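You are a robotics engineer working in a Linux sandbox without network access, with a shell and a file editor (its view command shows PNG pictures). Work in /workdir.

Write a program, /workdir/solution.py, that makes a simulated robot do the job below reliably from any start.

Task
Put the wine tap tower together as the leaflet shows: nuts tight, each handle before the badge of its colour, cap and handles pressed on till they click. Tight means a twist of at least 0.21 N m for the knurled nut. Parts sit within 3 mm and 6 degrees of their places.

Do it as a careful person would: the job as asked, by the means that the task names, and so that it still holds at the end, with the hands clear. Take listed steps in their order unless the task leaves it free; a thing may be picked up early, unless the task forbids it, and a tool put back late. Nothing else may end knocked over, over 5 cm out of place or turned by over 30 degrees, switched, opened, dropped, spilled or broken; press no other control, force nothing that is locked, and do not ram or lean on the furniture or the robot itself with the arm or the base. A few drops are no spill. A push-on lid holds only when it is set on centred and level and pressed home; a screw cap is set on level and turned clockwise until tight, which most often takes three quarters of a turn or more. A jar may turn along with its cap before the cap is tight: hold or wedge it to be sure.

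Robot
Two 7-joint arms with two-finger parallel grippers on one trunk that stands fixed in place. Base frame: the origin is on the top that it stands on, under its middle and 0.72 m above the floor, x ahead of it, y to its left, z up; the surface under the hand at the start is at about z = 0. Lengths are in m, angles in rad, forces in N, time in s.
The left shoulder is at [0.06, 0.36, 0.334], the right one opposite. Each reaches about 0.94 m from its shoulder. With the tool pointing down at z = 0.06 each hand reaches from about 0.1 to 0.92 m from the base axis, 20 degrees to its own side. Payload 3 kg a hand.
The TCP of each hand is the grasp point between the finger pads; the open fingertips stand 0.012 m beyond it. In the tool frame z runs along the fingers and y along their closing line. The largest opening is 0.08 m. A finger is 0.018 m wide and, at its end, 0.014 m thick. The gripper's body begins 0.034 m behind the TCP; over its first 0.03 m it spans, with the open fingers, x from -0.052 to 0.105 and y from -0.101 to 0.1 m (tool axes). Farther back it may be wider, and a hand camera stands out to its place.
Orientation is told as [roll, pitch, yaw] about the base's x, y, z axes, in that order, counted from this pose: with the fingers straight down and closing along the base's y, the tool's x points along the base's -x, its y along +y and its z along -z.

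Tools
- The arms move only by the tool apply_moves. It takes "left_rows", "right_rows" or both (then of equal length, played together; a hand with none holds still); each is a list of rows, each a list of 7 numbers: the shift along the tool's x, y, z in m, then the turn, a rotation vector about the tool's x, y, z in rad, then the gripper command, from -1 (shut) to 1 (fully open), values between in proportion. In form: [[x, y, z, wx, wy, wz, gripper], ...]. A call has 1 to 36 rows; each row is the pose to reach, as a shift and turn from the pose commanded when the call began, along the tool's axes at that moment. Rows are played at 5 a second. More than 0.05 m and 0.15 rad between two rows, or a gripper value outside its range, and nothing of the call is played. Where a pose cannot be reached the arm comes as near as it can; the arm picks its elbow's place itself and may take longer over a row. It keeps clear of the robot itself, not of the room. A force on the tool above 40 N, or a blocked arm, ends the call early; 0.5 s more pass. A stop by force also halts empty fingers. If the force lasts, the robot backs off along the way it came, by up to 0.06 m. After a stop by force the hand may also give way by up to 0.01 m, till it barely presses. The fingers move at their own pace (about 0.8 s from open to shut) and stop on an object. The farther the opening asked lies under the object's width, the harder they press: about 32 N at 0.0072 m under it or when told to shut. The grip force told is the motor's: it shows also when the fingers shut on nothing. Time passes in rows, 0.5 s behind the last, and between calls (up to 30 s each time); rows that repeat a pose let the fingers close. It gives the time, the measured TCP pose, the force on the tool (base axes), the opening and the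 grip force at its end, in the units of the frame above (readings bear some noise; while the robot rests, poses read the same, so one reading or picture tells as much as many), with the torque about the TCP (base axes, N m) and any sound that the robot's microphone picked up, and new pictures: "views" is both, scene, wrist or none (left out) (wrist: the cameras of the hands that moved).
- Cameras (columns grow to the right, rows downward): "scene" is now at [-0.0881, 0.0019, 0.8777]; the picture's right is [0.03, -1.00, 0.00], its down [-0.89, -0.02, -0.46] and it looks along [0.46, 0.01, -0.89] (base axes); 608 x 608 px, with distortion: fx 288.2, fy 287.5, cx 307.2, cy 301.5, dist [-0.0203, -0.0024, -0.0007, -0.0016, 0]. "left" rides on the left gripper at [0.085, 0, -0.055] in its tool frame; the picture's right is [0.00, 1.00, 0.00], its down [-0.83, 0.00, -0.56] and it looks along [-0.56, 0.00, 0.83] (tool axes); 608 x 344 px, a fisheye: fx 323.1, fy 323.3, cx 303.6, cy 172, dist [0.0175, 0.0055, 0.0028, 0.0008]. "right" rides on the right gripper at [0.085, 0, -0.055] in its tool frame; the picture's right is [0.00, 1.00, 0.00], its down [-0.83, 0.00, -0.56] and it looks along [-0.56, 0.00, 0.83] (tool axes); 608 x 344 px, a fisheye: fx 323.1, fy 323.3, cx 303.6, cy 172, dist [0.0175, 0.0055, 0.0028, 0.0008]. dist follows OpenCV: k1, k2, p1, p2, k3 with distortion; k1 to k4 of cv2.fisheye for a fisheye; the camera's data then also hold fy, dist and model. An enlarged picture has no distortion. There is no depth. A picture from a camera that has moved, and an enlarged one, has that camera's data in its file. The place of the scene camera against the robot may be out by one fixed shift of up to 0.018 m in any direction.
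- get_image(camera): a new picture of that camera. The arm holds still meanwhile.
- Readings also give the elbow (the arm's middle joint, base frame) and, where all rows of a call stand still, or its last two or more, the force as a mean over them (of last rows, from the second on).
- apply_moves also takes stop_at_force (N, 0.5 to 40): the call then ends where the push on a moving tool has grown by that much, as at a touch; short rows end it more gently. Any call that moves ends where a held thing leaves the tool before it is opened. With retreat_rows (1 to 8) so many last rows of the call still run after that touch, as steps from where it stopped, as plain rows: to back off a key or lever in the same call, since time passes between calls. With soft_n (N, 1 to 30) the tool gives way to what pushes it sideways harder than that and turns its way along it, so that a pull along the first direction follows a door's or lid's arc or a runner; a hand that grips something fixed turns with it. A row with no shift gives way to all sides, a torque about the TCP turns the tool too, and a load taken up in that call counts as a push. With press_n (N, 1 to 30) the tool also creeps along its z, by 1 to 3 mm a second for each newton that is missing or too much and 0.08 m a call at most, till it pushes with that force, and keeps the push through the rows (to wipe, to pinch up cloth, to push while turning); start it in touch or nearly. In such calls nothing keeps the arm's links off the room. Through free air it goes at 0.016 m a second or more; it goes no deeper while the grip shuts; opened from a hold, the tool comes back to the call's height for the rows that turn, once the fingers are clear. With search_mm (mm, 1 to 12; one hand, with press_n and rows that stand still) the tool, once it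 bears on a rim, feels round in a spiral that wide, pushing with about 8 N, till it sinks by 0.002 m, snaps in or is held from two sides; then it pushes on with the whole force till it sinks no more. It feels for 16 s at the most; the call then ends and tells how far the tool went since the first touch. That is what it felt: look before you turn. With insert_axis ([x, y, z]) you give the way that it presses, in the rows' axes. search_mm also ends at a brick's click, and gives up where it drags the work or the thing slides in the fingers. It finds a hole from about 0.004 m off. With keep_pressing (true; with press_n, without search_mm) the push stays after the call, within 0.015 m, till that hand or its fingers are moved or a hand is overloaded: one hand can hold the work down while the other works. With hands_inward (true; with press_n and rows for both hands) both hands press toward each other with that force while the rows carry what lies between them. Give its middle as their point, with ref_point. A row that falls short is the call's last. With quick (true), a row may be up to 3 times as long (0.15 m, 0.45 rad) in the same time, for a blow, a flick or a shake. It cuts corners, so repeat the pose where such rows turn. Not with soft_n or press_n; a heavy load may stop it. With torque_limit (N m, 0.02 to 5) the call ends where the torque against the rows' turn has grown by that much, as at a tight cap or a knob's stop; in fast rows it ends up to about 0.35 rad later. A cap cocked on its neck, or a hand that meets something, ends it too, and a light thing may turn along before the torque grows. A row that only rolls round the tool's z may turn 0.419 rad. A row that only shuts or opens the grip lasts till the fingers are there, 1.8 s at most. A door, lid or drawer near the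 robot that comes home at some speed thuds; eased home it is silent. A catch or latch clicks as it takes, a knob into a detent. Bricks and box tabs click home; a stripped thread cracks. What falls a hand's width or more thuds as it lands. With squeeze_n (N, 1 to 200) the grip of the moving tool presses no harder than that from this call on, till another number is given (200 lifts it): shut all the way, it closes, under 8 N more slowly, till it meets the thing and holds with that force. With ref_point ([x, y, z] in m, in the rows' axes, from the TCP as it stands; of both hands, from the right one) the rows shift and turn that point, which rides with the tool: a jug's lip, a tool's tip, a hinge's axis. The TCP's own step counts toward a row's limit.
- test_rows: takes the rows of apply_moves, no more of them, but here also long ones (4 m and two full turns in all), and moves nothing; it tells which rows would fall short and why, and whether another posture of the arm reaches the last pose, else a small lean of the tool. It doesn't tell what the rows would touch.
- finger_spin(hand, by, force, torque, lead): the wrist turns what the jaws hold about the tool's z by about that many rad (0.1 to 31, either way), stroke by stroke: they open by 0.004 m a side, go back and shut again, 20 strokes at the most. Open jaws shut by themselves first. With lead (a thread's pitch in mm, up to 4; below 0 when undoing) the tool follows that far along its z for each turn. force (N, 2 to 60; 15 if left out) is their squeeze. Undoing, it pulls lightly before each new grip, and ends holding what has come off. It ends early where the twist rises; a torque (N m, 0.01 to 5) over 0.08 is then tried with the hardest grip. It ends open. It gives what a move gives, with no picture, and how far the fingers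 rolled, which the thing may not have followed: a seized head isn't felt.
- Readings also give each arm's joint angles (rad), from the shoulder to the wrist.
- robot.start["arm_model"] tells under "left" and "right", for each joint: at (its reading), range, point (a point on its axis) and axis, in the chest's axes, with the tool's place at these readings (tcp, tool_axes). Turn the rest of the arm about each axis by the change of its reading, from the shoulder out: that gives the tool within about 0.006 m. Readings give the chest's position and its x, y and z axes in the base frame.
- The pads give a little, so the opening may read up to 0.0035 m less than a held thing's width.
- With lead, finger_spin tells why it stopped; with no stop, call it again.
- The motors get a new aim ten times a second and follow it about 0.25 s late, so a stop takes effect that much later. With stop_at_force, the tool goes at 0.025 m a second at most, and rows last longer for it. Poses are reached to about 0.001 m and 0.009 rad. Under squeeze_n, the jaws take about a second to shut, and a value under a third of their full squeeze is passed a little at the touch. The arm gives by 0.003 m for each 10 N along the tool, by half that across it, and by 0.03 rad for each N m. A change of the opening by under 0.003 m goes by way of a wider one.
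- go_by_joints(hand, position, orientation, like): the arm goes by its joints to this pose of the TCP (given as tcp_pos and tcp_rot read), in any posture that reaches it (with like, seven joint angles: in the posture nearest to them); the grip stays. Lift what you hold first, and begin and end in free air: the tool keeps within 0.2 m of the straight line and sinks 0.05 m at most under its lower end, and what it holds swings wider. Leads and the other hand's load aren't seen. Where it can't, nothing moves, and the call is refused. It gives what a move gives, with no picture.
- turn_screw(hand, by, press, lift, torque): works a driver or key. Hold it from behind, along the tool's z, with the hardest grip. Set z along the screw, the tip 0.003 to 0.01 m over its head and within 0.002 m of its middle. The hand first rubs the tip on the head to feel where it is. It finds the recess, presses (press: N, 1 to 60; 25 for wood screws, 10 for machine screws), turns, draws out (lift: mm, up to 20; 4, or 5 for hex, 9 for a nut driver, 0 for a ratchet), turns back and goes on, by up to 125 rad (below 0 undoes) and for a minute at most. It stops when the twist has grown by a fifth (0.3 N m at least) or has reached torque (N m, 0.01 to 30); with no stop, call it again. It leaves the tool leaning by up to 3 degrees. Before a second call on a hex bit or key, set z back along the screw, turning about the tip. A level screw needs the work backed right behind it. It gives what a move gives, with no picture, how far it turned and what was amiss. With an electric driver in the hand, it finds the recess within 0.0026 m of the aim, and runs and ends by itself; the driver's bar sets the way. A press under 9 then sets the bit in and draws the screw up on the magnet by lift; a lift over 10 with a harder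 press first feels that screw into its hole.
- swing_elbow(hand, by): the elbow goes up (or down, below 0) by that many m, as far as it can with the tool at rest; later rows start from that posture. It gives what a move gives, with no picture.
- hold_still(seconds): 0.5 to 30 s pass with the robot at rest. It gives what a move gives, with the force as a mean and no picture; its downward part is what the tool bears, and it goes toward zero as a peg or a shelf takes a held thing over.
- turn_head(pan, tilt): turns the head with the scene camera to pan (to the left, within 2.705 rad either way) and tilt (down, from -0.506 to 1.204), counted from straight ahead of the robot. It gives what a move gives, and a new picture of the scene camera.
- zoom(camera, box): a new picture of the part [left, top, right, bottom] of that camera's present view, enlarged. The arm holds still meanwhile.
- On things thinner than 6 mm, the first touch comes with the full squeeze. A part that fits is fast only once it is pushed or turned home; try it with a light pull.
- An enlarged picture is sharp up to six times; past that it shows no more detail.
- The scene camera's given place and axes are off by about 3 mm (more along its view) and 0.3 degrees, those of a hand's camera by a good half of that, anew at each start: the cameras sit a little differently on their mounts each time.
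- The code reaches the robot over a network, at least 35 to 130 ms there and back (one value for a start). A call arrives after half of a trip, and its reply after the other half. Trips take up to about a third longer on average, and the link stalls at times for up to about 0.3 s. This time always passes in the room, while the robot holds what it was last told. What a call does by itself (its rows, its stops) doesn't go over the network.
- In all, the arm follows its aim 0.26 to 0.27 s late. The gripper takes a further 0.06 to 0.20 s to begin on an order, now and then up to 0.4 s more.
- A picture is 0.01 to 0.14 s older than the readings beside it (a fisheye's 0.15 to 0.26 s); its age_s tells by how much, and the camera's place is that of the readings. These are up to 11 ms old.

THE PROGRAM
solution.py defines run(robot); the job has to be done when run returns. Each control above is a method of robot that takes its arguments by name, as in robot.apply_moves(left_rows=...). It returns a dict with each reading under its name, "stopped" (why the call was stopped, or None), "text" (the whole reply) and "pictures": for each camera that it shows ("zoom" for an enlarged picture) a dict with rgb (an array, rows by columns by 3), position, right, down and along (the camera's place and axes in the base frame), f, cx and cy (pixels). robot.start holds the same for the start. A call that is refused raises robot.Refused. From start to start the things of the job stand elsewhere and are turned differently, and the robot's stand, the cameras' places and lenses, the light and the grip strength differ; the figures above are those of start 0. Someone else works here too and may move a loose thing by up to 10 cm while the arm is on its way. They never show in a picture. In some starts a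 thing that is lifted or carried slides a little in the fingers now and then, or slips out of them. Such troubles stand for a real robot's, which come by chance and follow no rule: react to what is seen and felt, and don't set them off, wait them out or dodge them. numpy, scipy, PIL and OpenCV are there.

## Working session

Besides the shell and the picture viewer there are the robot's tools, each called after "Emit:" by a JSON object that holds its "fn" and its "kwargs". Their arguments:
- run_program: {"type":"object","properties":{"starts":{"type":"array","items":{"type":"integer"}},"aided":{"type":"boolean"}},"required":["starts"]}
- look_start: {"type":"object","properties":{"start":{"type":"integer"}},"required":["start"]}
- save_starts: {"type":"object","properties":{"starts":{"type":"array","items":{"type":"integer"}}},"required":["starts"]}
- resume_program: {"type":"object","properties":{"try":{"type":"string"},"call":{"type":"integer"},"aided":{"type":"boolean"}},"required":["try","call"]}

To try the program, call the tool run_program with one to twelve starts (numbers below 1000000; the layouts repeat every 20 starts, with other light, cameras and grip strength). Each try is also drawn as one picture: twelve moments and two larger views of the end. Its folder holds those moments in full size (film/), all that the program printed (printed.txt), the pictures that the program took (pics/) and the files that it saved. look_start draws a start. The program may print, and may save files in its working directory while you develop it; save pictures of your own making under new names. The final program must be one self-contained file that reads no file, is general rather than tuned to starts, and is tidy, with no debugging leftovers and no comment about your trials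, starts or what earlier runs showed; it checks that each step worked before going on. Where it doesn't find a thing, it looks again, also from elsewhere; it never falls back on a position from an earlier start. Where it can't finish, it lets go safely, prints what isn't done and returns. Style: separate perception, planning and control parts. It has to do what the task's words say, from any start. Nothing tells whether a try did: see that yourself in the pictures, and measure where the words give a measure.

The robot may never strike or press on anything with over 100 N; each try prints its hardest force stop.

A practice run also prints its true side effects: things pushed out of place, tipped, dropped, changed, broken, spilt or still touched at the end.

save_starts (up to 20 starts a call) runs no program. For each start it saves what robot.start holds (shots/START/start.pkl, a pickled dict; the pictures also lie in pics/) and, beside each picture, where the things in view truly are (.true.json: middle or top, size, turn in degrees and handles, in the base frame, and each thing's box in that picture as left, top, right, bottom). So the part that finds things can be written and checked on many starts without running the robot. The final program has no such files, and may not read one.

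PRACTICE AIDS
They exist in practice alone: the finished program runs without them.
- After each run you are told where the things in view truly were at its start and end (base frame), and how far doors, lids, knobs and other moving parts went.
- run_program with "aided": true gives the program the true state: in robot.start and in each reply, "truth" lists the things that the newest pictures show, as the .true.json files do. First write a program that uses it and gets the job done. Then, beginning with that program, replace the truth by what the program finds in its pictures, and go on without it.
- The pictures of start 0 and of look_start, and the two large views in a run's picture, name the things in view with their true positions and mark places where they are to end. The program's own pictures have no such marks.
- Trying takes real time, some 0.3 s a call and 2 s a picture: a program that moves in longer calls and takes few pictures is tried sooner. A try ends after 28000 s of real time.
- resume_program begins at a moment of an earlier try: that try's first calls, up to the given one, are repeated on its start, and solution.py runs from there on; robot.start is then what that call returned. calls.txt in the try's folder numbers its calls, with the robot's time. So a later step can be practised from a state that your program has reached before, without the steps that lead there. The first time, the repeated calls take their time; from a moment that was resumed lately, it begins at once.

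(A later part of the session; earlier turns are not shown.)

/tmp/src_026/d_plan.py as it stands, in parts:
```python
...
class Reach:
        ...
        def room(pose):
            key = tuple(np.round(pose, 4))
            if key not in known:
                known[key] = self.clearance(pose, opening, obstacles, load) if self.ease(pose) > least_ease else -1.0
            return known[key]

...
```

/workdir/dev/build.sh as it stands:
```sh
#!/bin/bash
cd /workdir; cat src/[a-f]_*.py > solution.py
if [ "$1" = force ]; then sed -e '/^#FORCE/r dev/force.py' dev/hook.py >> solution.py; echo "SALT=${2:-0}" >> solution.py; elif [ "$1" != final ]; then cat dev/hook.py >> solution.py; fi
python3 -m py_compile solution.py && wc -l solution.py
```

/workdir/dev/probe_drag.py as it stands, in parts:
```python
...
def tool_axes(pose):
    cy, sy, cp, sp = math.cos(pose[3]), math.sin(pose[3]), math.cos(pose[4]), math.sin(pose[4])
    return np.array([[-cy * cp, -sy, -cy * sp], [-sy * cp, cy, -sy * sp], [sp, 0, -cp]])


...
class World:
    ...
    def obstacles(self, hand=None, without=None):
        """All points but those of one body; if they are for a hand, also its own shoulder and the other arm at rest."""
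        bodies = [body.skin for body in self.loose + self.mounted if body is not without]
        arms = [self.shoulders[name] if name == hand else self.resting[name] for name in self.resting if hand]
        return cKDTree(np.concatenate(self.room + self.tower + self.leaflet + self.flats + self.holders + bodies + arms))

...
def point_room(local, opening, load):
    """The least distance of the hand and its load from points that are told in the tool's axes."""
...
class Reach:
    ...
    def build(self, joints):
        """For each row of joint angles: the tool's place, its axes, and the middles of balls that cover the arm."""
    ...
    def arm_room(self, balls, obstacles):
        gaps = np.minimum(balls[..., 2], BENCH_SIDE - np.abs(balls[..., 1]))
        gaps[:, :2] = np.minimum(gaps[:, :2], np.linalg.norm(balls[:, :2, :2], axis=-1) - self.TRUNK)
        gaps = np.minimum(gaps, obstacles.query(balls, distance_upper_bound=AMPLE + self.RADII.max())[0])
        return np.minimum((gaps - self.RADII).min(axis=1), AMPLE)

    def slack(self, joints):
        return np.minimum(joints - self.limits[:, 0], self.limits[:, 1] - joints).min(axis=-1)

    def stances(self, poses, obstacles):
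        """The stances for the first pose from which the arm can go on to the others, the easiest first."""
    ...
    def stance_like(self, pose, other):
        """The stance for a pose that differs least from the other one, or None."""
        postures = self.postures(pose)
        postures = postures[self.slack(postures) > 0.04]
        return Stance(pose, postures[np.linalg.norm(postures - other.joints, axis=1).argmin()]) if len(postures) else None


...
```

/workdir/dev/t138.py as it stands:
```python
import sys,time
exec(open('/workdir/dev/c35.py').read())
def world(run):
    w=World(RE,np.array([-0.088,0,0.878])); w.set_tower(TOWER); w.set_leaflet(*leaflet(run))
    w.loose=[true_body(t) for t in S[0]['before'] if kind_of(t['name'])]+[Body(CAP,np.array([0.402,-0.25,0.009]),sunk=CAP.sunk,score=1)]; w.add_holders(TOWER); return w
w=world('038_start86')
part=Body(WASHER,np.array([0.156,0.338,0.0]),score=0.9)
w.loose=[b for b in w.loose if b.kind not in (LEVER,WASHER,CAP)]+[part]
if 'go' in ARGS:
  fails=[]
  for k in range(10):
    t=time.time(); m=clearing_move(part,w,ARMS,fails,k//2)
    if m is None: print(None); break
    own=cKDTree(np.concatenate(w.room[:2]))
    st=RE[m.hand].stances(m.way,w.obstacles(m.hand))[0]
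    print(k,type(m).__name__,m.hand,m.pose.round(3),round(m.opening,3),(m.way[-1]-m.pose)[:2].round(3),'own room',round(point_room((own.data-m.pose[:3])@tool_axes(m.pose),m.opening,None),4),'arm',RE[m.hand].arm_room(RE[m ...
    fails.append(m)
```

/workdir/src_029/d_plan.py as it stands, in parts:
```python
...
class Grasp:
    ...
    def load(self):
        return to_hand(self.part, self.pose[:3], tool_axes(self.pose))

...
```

View /workdir/runs/048_start138/film.png

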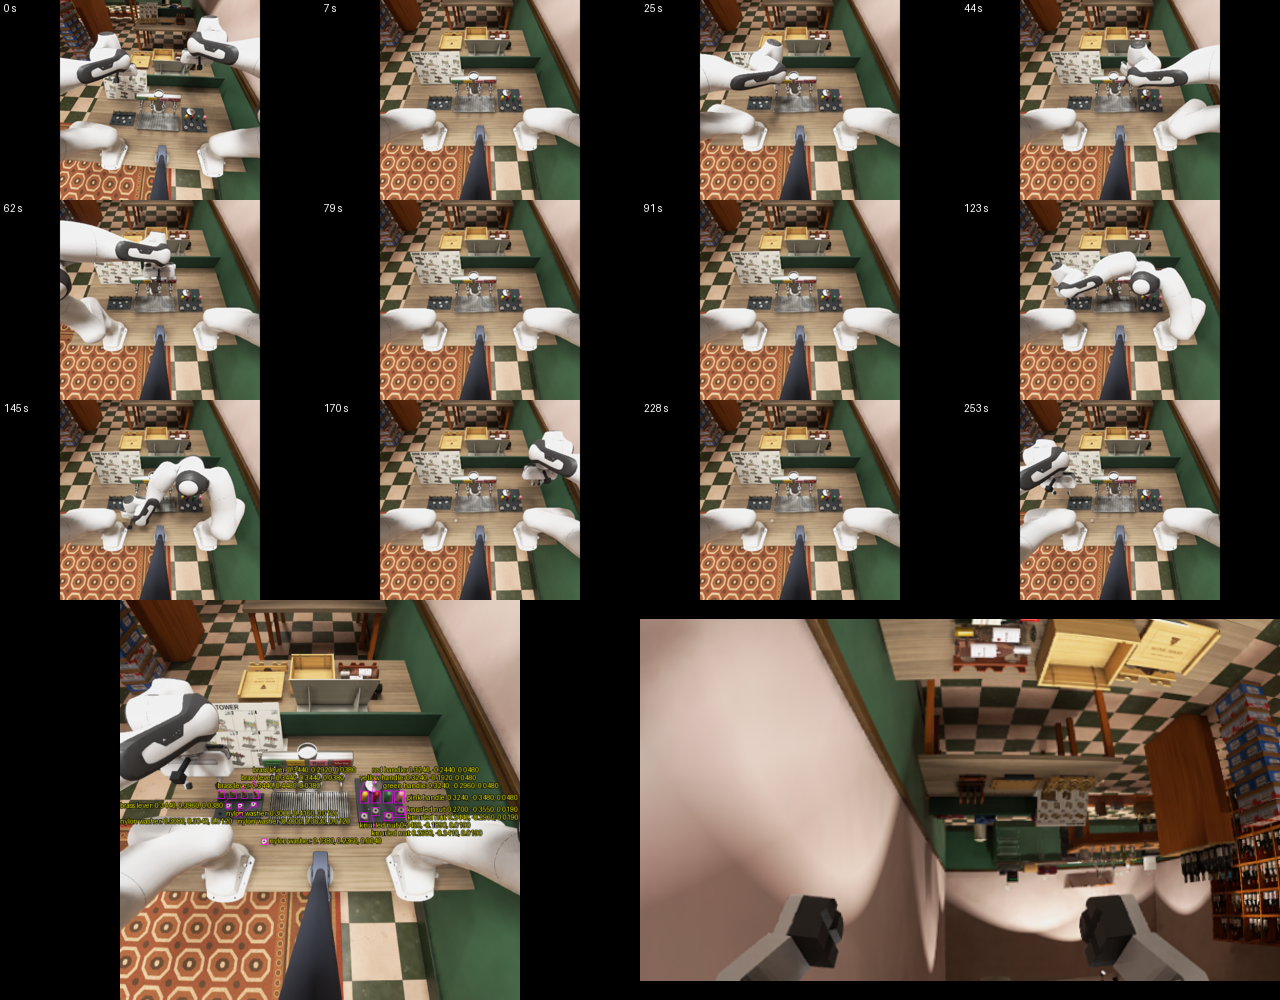

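```bash
cd /workdir && export OMP_NUM_THREADS=1 OPENBLAS_NUM_THREADS=1; ls runs/048_start138/film; grep -h -B3 "wiped" runs/03[0-9]*/printed.txt | grep -E "wiped|stopped|drag" | cut -c1-150 | tail -40; cat > dev/t138g.py <<'E'
exec(open('/workdir/dev/t138.py').read())
r=RE['left']; ob=w.obstacles('left',without=part)
P=[np.array([0.1725,y,0.0224,-1.335,0.9]) for y in np.linspace(0.204,0.299,11)]
groups=dict(mount=w.room[0],pole=np.concatenate(w.room[2:4]),tower=np.concatenate(w.tower),hold=np.concatenate(w.holders+w.flats))
T={k:cKDTree(v) for k,v in groups.items()}
st=r.stances([P[0],P[-1]],ob)[0]
for p in P:
    st=r.stance_like(p,st); B=r.build(st.joints[None])[2]
    print(p[1].round(3),st.joints.round(2),round(r.slack(st.joints),2),{k:round(float(r.arm_room(B,t)[0]),3) for k,t in T.items()},{k:round(float(point_room((t.data-p[:3])@tool_axes(p),0.033,None)),4) for k,t in T.items()})
print(r.limits.T.round(2))
E
python3 dev/t138g.py
```

```text
00_0s.png
01_7s.png
02_25s.png
03_44s.png
04_62s.png
05_79s.png
06_91s.png
07_123s.png
08_145s.png
09_170s.png
10_228s.png
11_253s.png
[1238 2283.0] drag green handle left [ 0.472  0.138  0.04  -2.985 -0.5  ] op 0.080 by [96.6, -25.9] cost 2.51 1.5s
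[1243 2308.0]   wiped [-8.0, 0.4, -24.7] [0.6, 0.7, 0.6]
[1272 2341.8] drag green handle right [ 0.474  0.137  0.039 -2.985 -0.5  ] op 0.080 by [96.6, -25.9] cost 1.39 1.6s
[1278 2367.3]   wiped [-17.1, 5.6, -24.3] [0.2, -0.1, 0.5]
[1315 2431.2]   wiped [-0.8, -0.3, -10.2] [-0.4, -0.1, 0.3]
[1353 2493.1]   wiped [-0.5, 0.9, -24.2] [-1.1, 0.3, 2.1]
[1400 2580.1]   wiped [-0.6, 0.2, -8.0] [-0.1, 0.2, 0.4]
[ 276  477.0] drag washer right [ 0.258  0.258  0.02   1.414 -0.1  ] op 0.080 by [-24.1, 6.5] cost 1.67 2.3s
[ 283  502.4]   wiped [1.7, -0.4, 0.2] [2.2, -1.5, 4.3]
[ 891 1853.8] drag nut right [ 0.167 -0.391  0.044 -0.314  1.   ] op 0.080 by [10.6, 10.6] cost 1.59 4.3s
[ 897 1876.4]   wiped [-1.1, -0.4, 1.1] [1.5, -0.4, 3.5]
[ 304  545.6]   wiped [1.1, 0.0, -17.4] [3.5, -1.3, 2.9]
[ 727 1423.6]   wiped [0.0, 0.5, -19.7] [0.7, 0.2, 0.3]
[ 757 1463.1] drag washer left [0.31  0.31  0.038 0.157 0.5  ] op 0.033 by [-22.0, 82.1] cost -0.98 11.7s
[ 763 1507.1]   wiped [0.5, 0.2, -7.0] [1.2, -0.1, 3.7]
[ 795 1126.5] drag green handle right [ 0.344 -0.238  0.048  0.     0.7  ] op 0.033 by [96.6, -25.9] cost -0.17 2.8s
[ 801 1156.1]   wiped [-34.6, 9.8, -17.3] [-1.1, 1.7, 0.4]
[ 921 1341.7] drag green handle right [ 0.354 -0.21   0.044 -0.157  0.9  ] op 0.000 by [96.6, -25.9] cost -0.68 2.5s
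[ 927 1361.2]   wiped [-28.3, 7.8, -9.0] [-0.4, 0.6, 0.7]
[ 990 1451.5] drag green handle right [ 0.402 -0.246  0.042  0.471 -0.   ] op 0.080 by [96.6, -25.9] cost -0.31 4.6s
[ 999 1479.2]   wiped [-91.8, 25.7, -1.2] [-0.6, -0.5, 1.0]
[1028 1514.7] drag green handle right [ 0.367 -0.256  0.046  0.     0.1  ] op 0.080 by [96.6, -25.9] cost -0.25 5.4s
[1032 1542.4]   wiped [-47.5, 13.1, -12.3] [-0.2, -0.6, 0.1]
[ 524 1071.2] drag washer left [0.343 0.301 0.046 0.628 0.7  ] op 0.033 by [-77.9, 45.0] cost 0.74 7.5s
[ 530 1091.6]   wiped [62.0, -35.5, -9.3] [4.5, -4.3, 0.4]
[ 642 1281.5] drag washer left [0.329 0.318 0.042 0.628 0.7  ] op 0.080 by [-77.9, 45.0] cost 0.85 7.6s
[ 647 1319.4]   wiped [73.4, -42.1, -4.8] [-0.4, -0.3, 1.0]
[ 675 1352.8] drag washer left [0.353 0.327 0.044 0.    0.5  ] op 0.080 by [-77.9, 45.0] cost 0.59 7.5s
[ 681 1396.8]   wiped [0.1, 0.9, -12.8] [1.1, -2.0, 6.1]
[ 882 1738.6] drag washer left [0.356 0.282 0.045 1.414 0.7  ] op 0.000 by [-77.9, 45.0] cost 0.47 7.7s
[ 887 1775.4]   wiped [73.9, -42.1, -8.2] [-0.3, 0.9, 1.4]
[ 990 1996.7]    > stopped in row 8 (left hand): the force on the tool passed its limit at 40 N (the readings are from after the stop); the commanded 
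[ 991 1999.0]    > stopped in row 9 (left hand): the force on the tool passed its limit at 40 N (the readings are from after the stop); the commanded 
[ 991 1999.0]   wiped [21.2, -12.1, -5.2] [0.4, -0.3, 0.9]
[1426 2701.7]   wiped [-0.1, -0.4, -9.9] [-0.3, -0.6, -0.3]
[1463 2782.4]   wiped [0.3, -0.2, -14.9] [0.1, 0.6, -0.5]
[1493 2820.7] drag red handle right [ 0.339 -0.152  0.04  -0.785  0.8  ] op 0.000 by [-100.0, 0.0] cost 0.01 17.6s
[1499 2865.6]   wiped [0.1, 0.1, -6.1] [1.6, 0.5, 4.2]
[1535 2906.4] drag red handle left [ 0.241 -0.151  0.035  0.157  0.1  ] op 0.000 by [-96.6, -25.9] cost -0.58 44.7s
[1548 2957.9]   wiped [-0.2, 0.7, -4.9] [0.1, 0.8, 3.3]
0.204 [ 0.76  0.39  0.28  2.71 -0.38  0.99  0.1 ] 0.33 {'mount': 0.04, 'pole': 0.025, 'tower': 0.026, 'hold': 0.04} {'mount': 0.04, 'pole': 0.0303, 'tower': 0.0034, 'hold': 0.0061}
0.214 [ 0.78  0.38  0.25  2.73 -0.38  0.97  0.09] 0.3 {'mount': 0.04, 'pole': 0.028, 'tower': 0.026, 'hold': 0.04} {'mount': 0.04, 'pole': 0.0374, 'tower': 0.0035, 'hold': 0.0064}
0.223 [ 0.8   0.36  0.21  2.76 -0.38  0.95  0.08] 0.28 {'mount': 0.04, 'pole': 0.032, 'tower': 0.028, 'hold': 0.04} {'mount': 0.04, 'pole': 0.04, 'tower': 0.0037, 'hold': 0.0062}
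0.232 [ 0.82  0.35  0.18  2.78 -0.39  0.93  0.07] 0.25 {'mount': 0.04, 'pole': 0.036, 'tower': 0.029, 'hold': 0.04} {'mount': 0.04, 'pole': 0.04, 'tower': 0.0033, 'hold': 0.006}
0.242 [ 0.85  0.34  0.14  2.81 -0.39  0.91  0.06] 0.23 {'mount': 0.04, 'pole': 0.04, 'tower': 0.029, 'hold': 0.04} {'mount': 0.0396, 'pole': 0.04, 'tower': 0.0039, 'hold': 0.0059}
0.252 [ 0.88  0.33  0.09  2.83 -0.4   0.89  0.05] 0.21 {'mount': 0.04, 'pole': 0.04, 'tower': 0.029, 'hold': 0.04} {'mount': 0.0325, 'pole': 0.04, 'tower': 0.0041, 'hold': 0.006}
0.261 [ 0.91  0.33  0.04  2.85 -0.4   0.87  0.04] 0.18 {'mount': 0.04, 'pole': 0.04, 'tower': 0.027, 'hold': 0.04} {'mount': 0.0268, 'pole': 0.04, 'tower': 0.004, 'hold': 0.0062}
0.27 [ 0.95  0.32 -0.01  2.88 -0.41  0.85  0.03] 0.16 {'mount': 0.04, 'pole': 0.04, 'tower': 0.026, 'hold': 0.04} {'mount': 0.0216, 'pole': 0.04, 'tower': 0.004, 'hold': 0.0063}
0.28 [ 0.99  0.32 -0.06  2.9  -0.41  0.83  0.01] 0.14 {'mount': 0.04, 'pole': 0.04, 'tower': 0.026, 'hold': 0.04} {'mount': 0.0162, 'pole': 0.04, 'tower': 0.0041, 'hold': 0.006}
0.29 [ 1.04  0.31 -0.12  2.92 -0.42  0.8   0.  ] 0.12 {'mount': 0.04, 'pole': 0.04, 'tower': 0.026, 'hold': 0.04} {'mount': 0.0133, 'pole': 0.04, 'tower': 0.0039, 'hold': 0.0059}
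0.299 [ 1.09  0.31 -0.19  2.94 -0.42  0.78 -0.01] 0.09 {'mount': 0.04, 'pole': 0.04, 'tower': 0.026, 'hold': 0.04} {'mount': 0.0088, 'pole': 0.04, 'tower': 0.004, 'hold': 0.0049}
[[-2.86 -1.73 -2.86  0.1  -2.86 -0.58 -3.65]
 [ 2.86  1.73  2.86  3.04  2.86  3.12  2.08]]
```

```bash
cd /workdir && export OMP_NUM_THREADS=1 OPENBLAS_NUM_THREADS=1; bash dev/build.sh final && python3 dev/unused.py; diff final_044.py solution.py; cp solution.py cand_049.py; awk 'length>150' solution.py | wc -l; ls runs/044_start136/film; python3 - <<'E'
import cv2,glob,os,numpy as np,json
ims=[]
for d in sorted(glob.glob('/workdir/runs/044_start*')):
    zs=sorted(glob.glob(d+'/pics/*_zoom.png'),key=lambda f:int(os.path.basename(f).split('_')[0]))
    for z in zs[::-1]:
        c=json.load(open(z[:-3]+'json'))
        if c['position'][2]>0.8 and c['position'][0]<0.1 and c['along'][1]>0.1: break
    p=np.array([0.39,0.05,0.24])-c['position']; u=c['cx']+c['f']*p@c['right']/(p@c['along']); v=c['cy']+c['f']*p@c['down']/(p@c['along'])
    im=cv2.imread(z); r=int(c['f']*0.2/(p@c['along']))
    x=cv2.resize(cv2.getRectSubPix(im,(2*r,int(1.3*r)),(float(u),float(v))),(400,260)); cv2.putText(x,d[-3:],(5,20),0,0.7,(0,255,255),2); ims.append(x)
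cv2.imwrite('/tmp/m.png',np.vstack([np.hstack(ims[i:i+4]) for i in range(0,12,4)]))
E
```

```text
2446 solution.py
unused ['_', '_eye', '_kind']
undefined []
long []
986a987,988
>         self.bases = np.concatenate([reach.shoulder * [1, 1, 0] + tube(0 * UP, height * UP, radius, 0.01)
>                                      for reach in reaches.values() for height, radius in ((0.04, 0.075), (0.2, 0.07))])
1045a1048,1051
>     def permits(self, move):
>         """Whether the hand stays as far from the bases of the arms as the robot keeps it."""
>         return all(point_room((self.bases - pose[:3]) @ tool_axes(pose), move.opening, None) > 0.02 for pose in move.way)
> 
1568a1575,1583
> def tops(part, obstacles, thorough):
>     """Points of a part on which a fingertip can bear; if the search is thorough, also toward the free edge of a flat one."""
>     points, places = part.skin, [part.at(station) for station in part.kind.grips]
>     if thorough and abs(part.axis[2]) > 0.99:
>         away = unit((part.middle - obstacles.data[obstacles.query(part.middle + 0.05 * UP)[1]]) * [1, 1, 0] + 1e-9)
>         places = [part.middle + distance * away for distance in (0.0, 0.005, 0.009)]
>     return [np.array([*place[:2], points[np.linalg.norm((points - place)[:, :2], axis=1) < 0.009, 2].max()]) for place in places]
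> 
> 
1571c1586
<     near, points = cKDTree(obstacles.data[obstacles.query_ball_point(part.middle, 0.34)]), part.skin
---
>     near = cKDTree(obstacles.data[obstacles.query_ball_point(part.middle, 0.34)])
1574,1575c1589,1590
<     for station in part.kind.grips if ways else ():
<         top = np.array([*part.at(station)[:2], points[np.linalg.norm((points - part.at(station))[:, :2], axis=1) < 0.009, 2].max()])
---
>     for top in tops(part, obstacles, thorough) if ways else ():
>         off_axis = 0.0 if abs(part.axis[2]) < 0.99 else level_gap(top, part.middle)
1582c1597
<                 drag.cost = 0.3 * abs(pitch) + 0.15 * abs(yaw) + 5 * abs(side) - 25 * gain + 200 * max(0.0, 0.006 - least)
---
>                 drag.cost = 0.3 * abs(pitch) + 0.15 * abs(yaw) + 5 * abs(side) + 60 * off_axis - 25 * gain + 200 * max(0.0, 0.006 - least)
1592c1607
<     for move, (hand, arm) in product(moves, arms.items()):
---
>     for move, (hand, arm) in product(filter(world.permits, moves), arms.items()):
0
00_0s.png
01_37s.png
02_90s.png
03_142s.png
04_229s.png
05_320s.png
06_491s.png
07_682s.png
08_843s.png
09_985s.png
10_1215s.png
11_1404s.png
```

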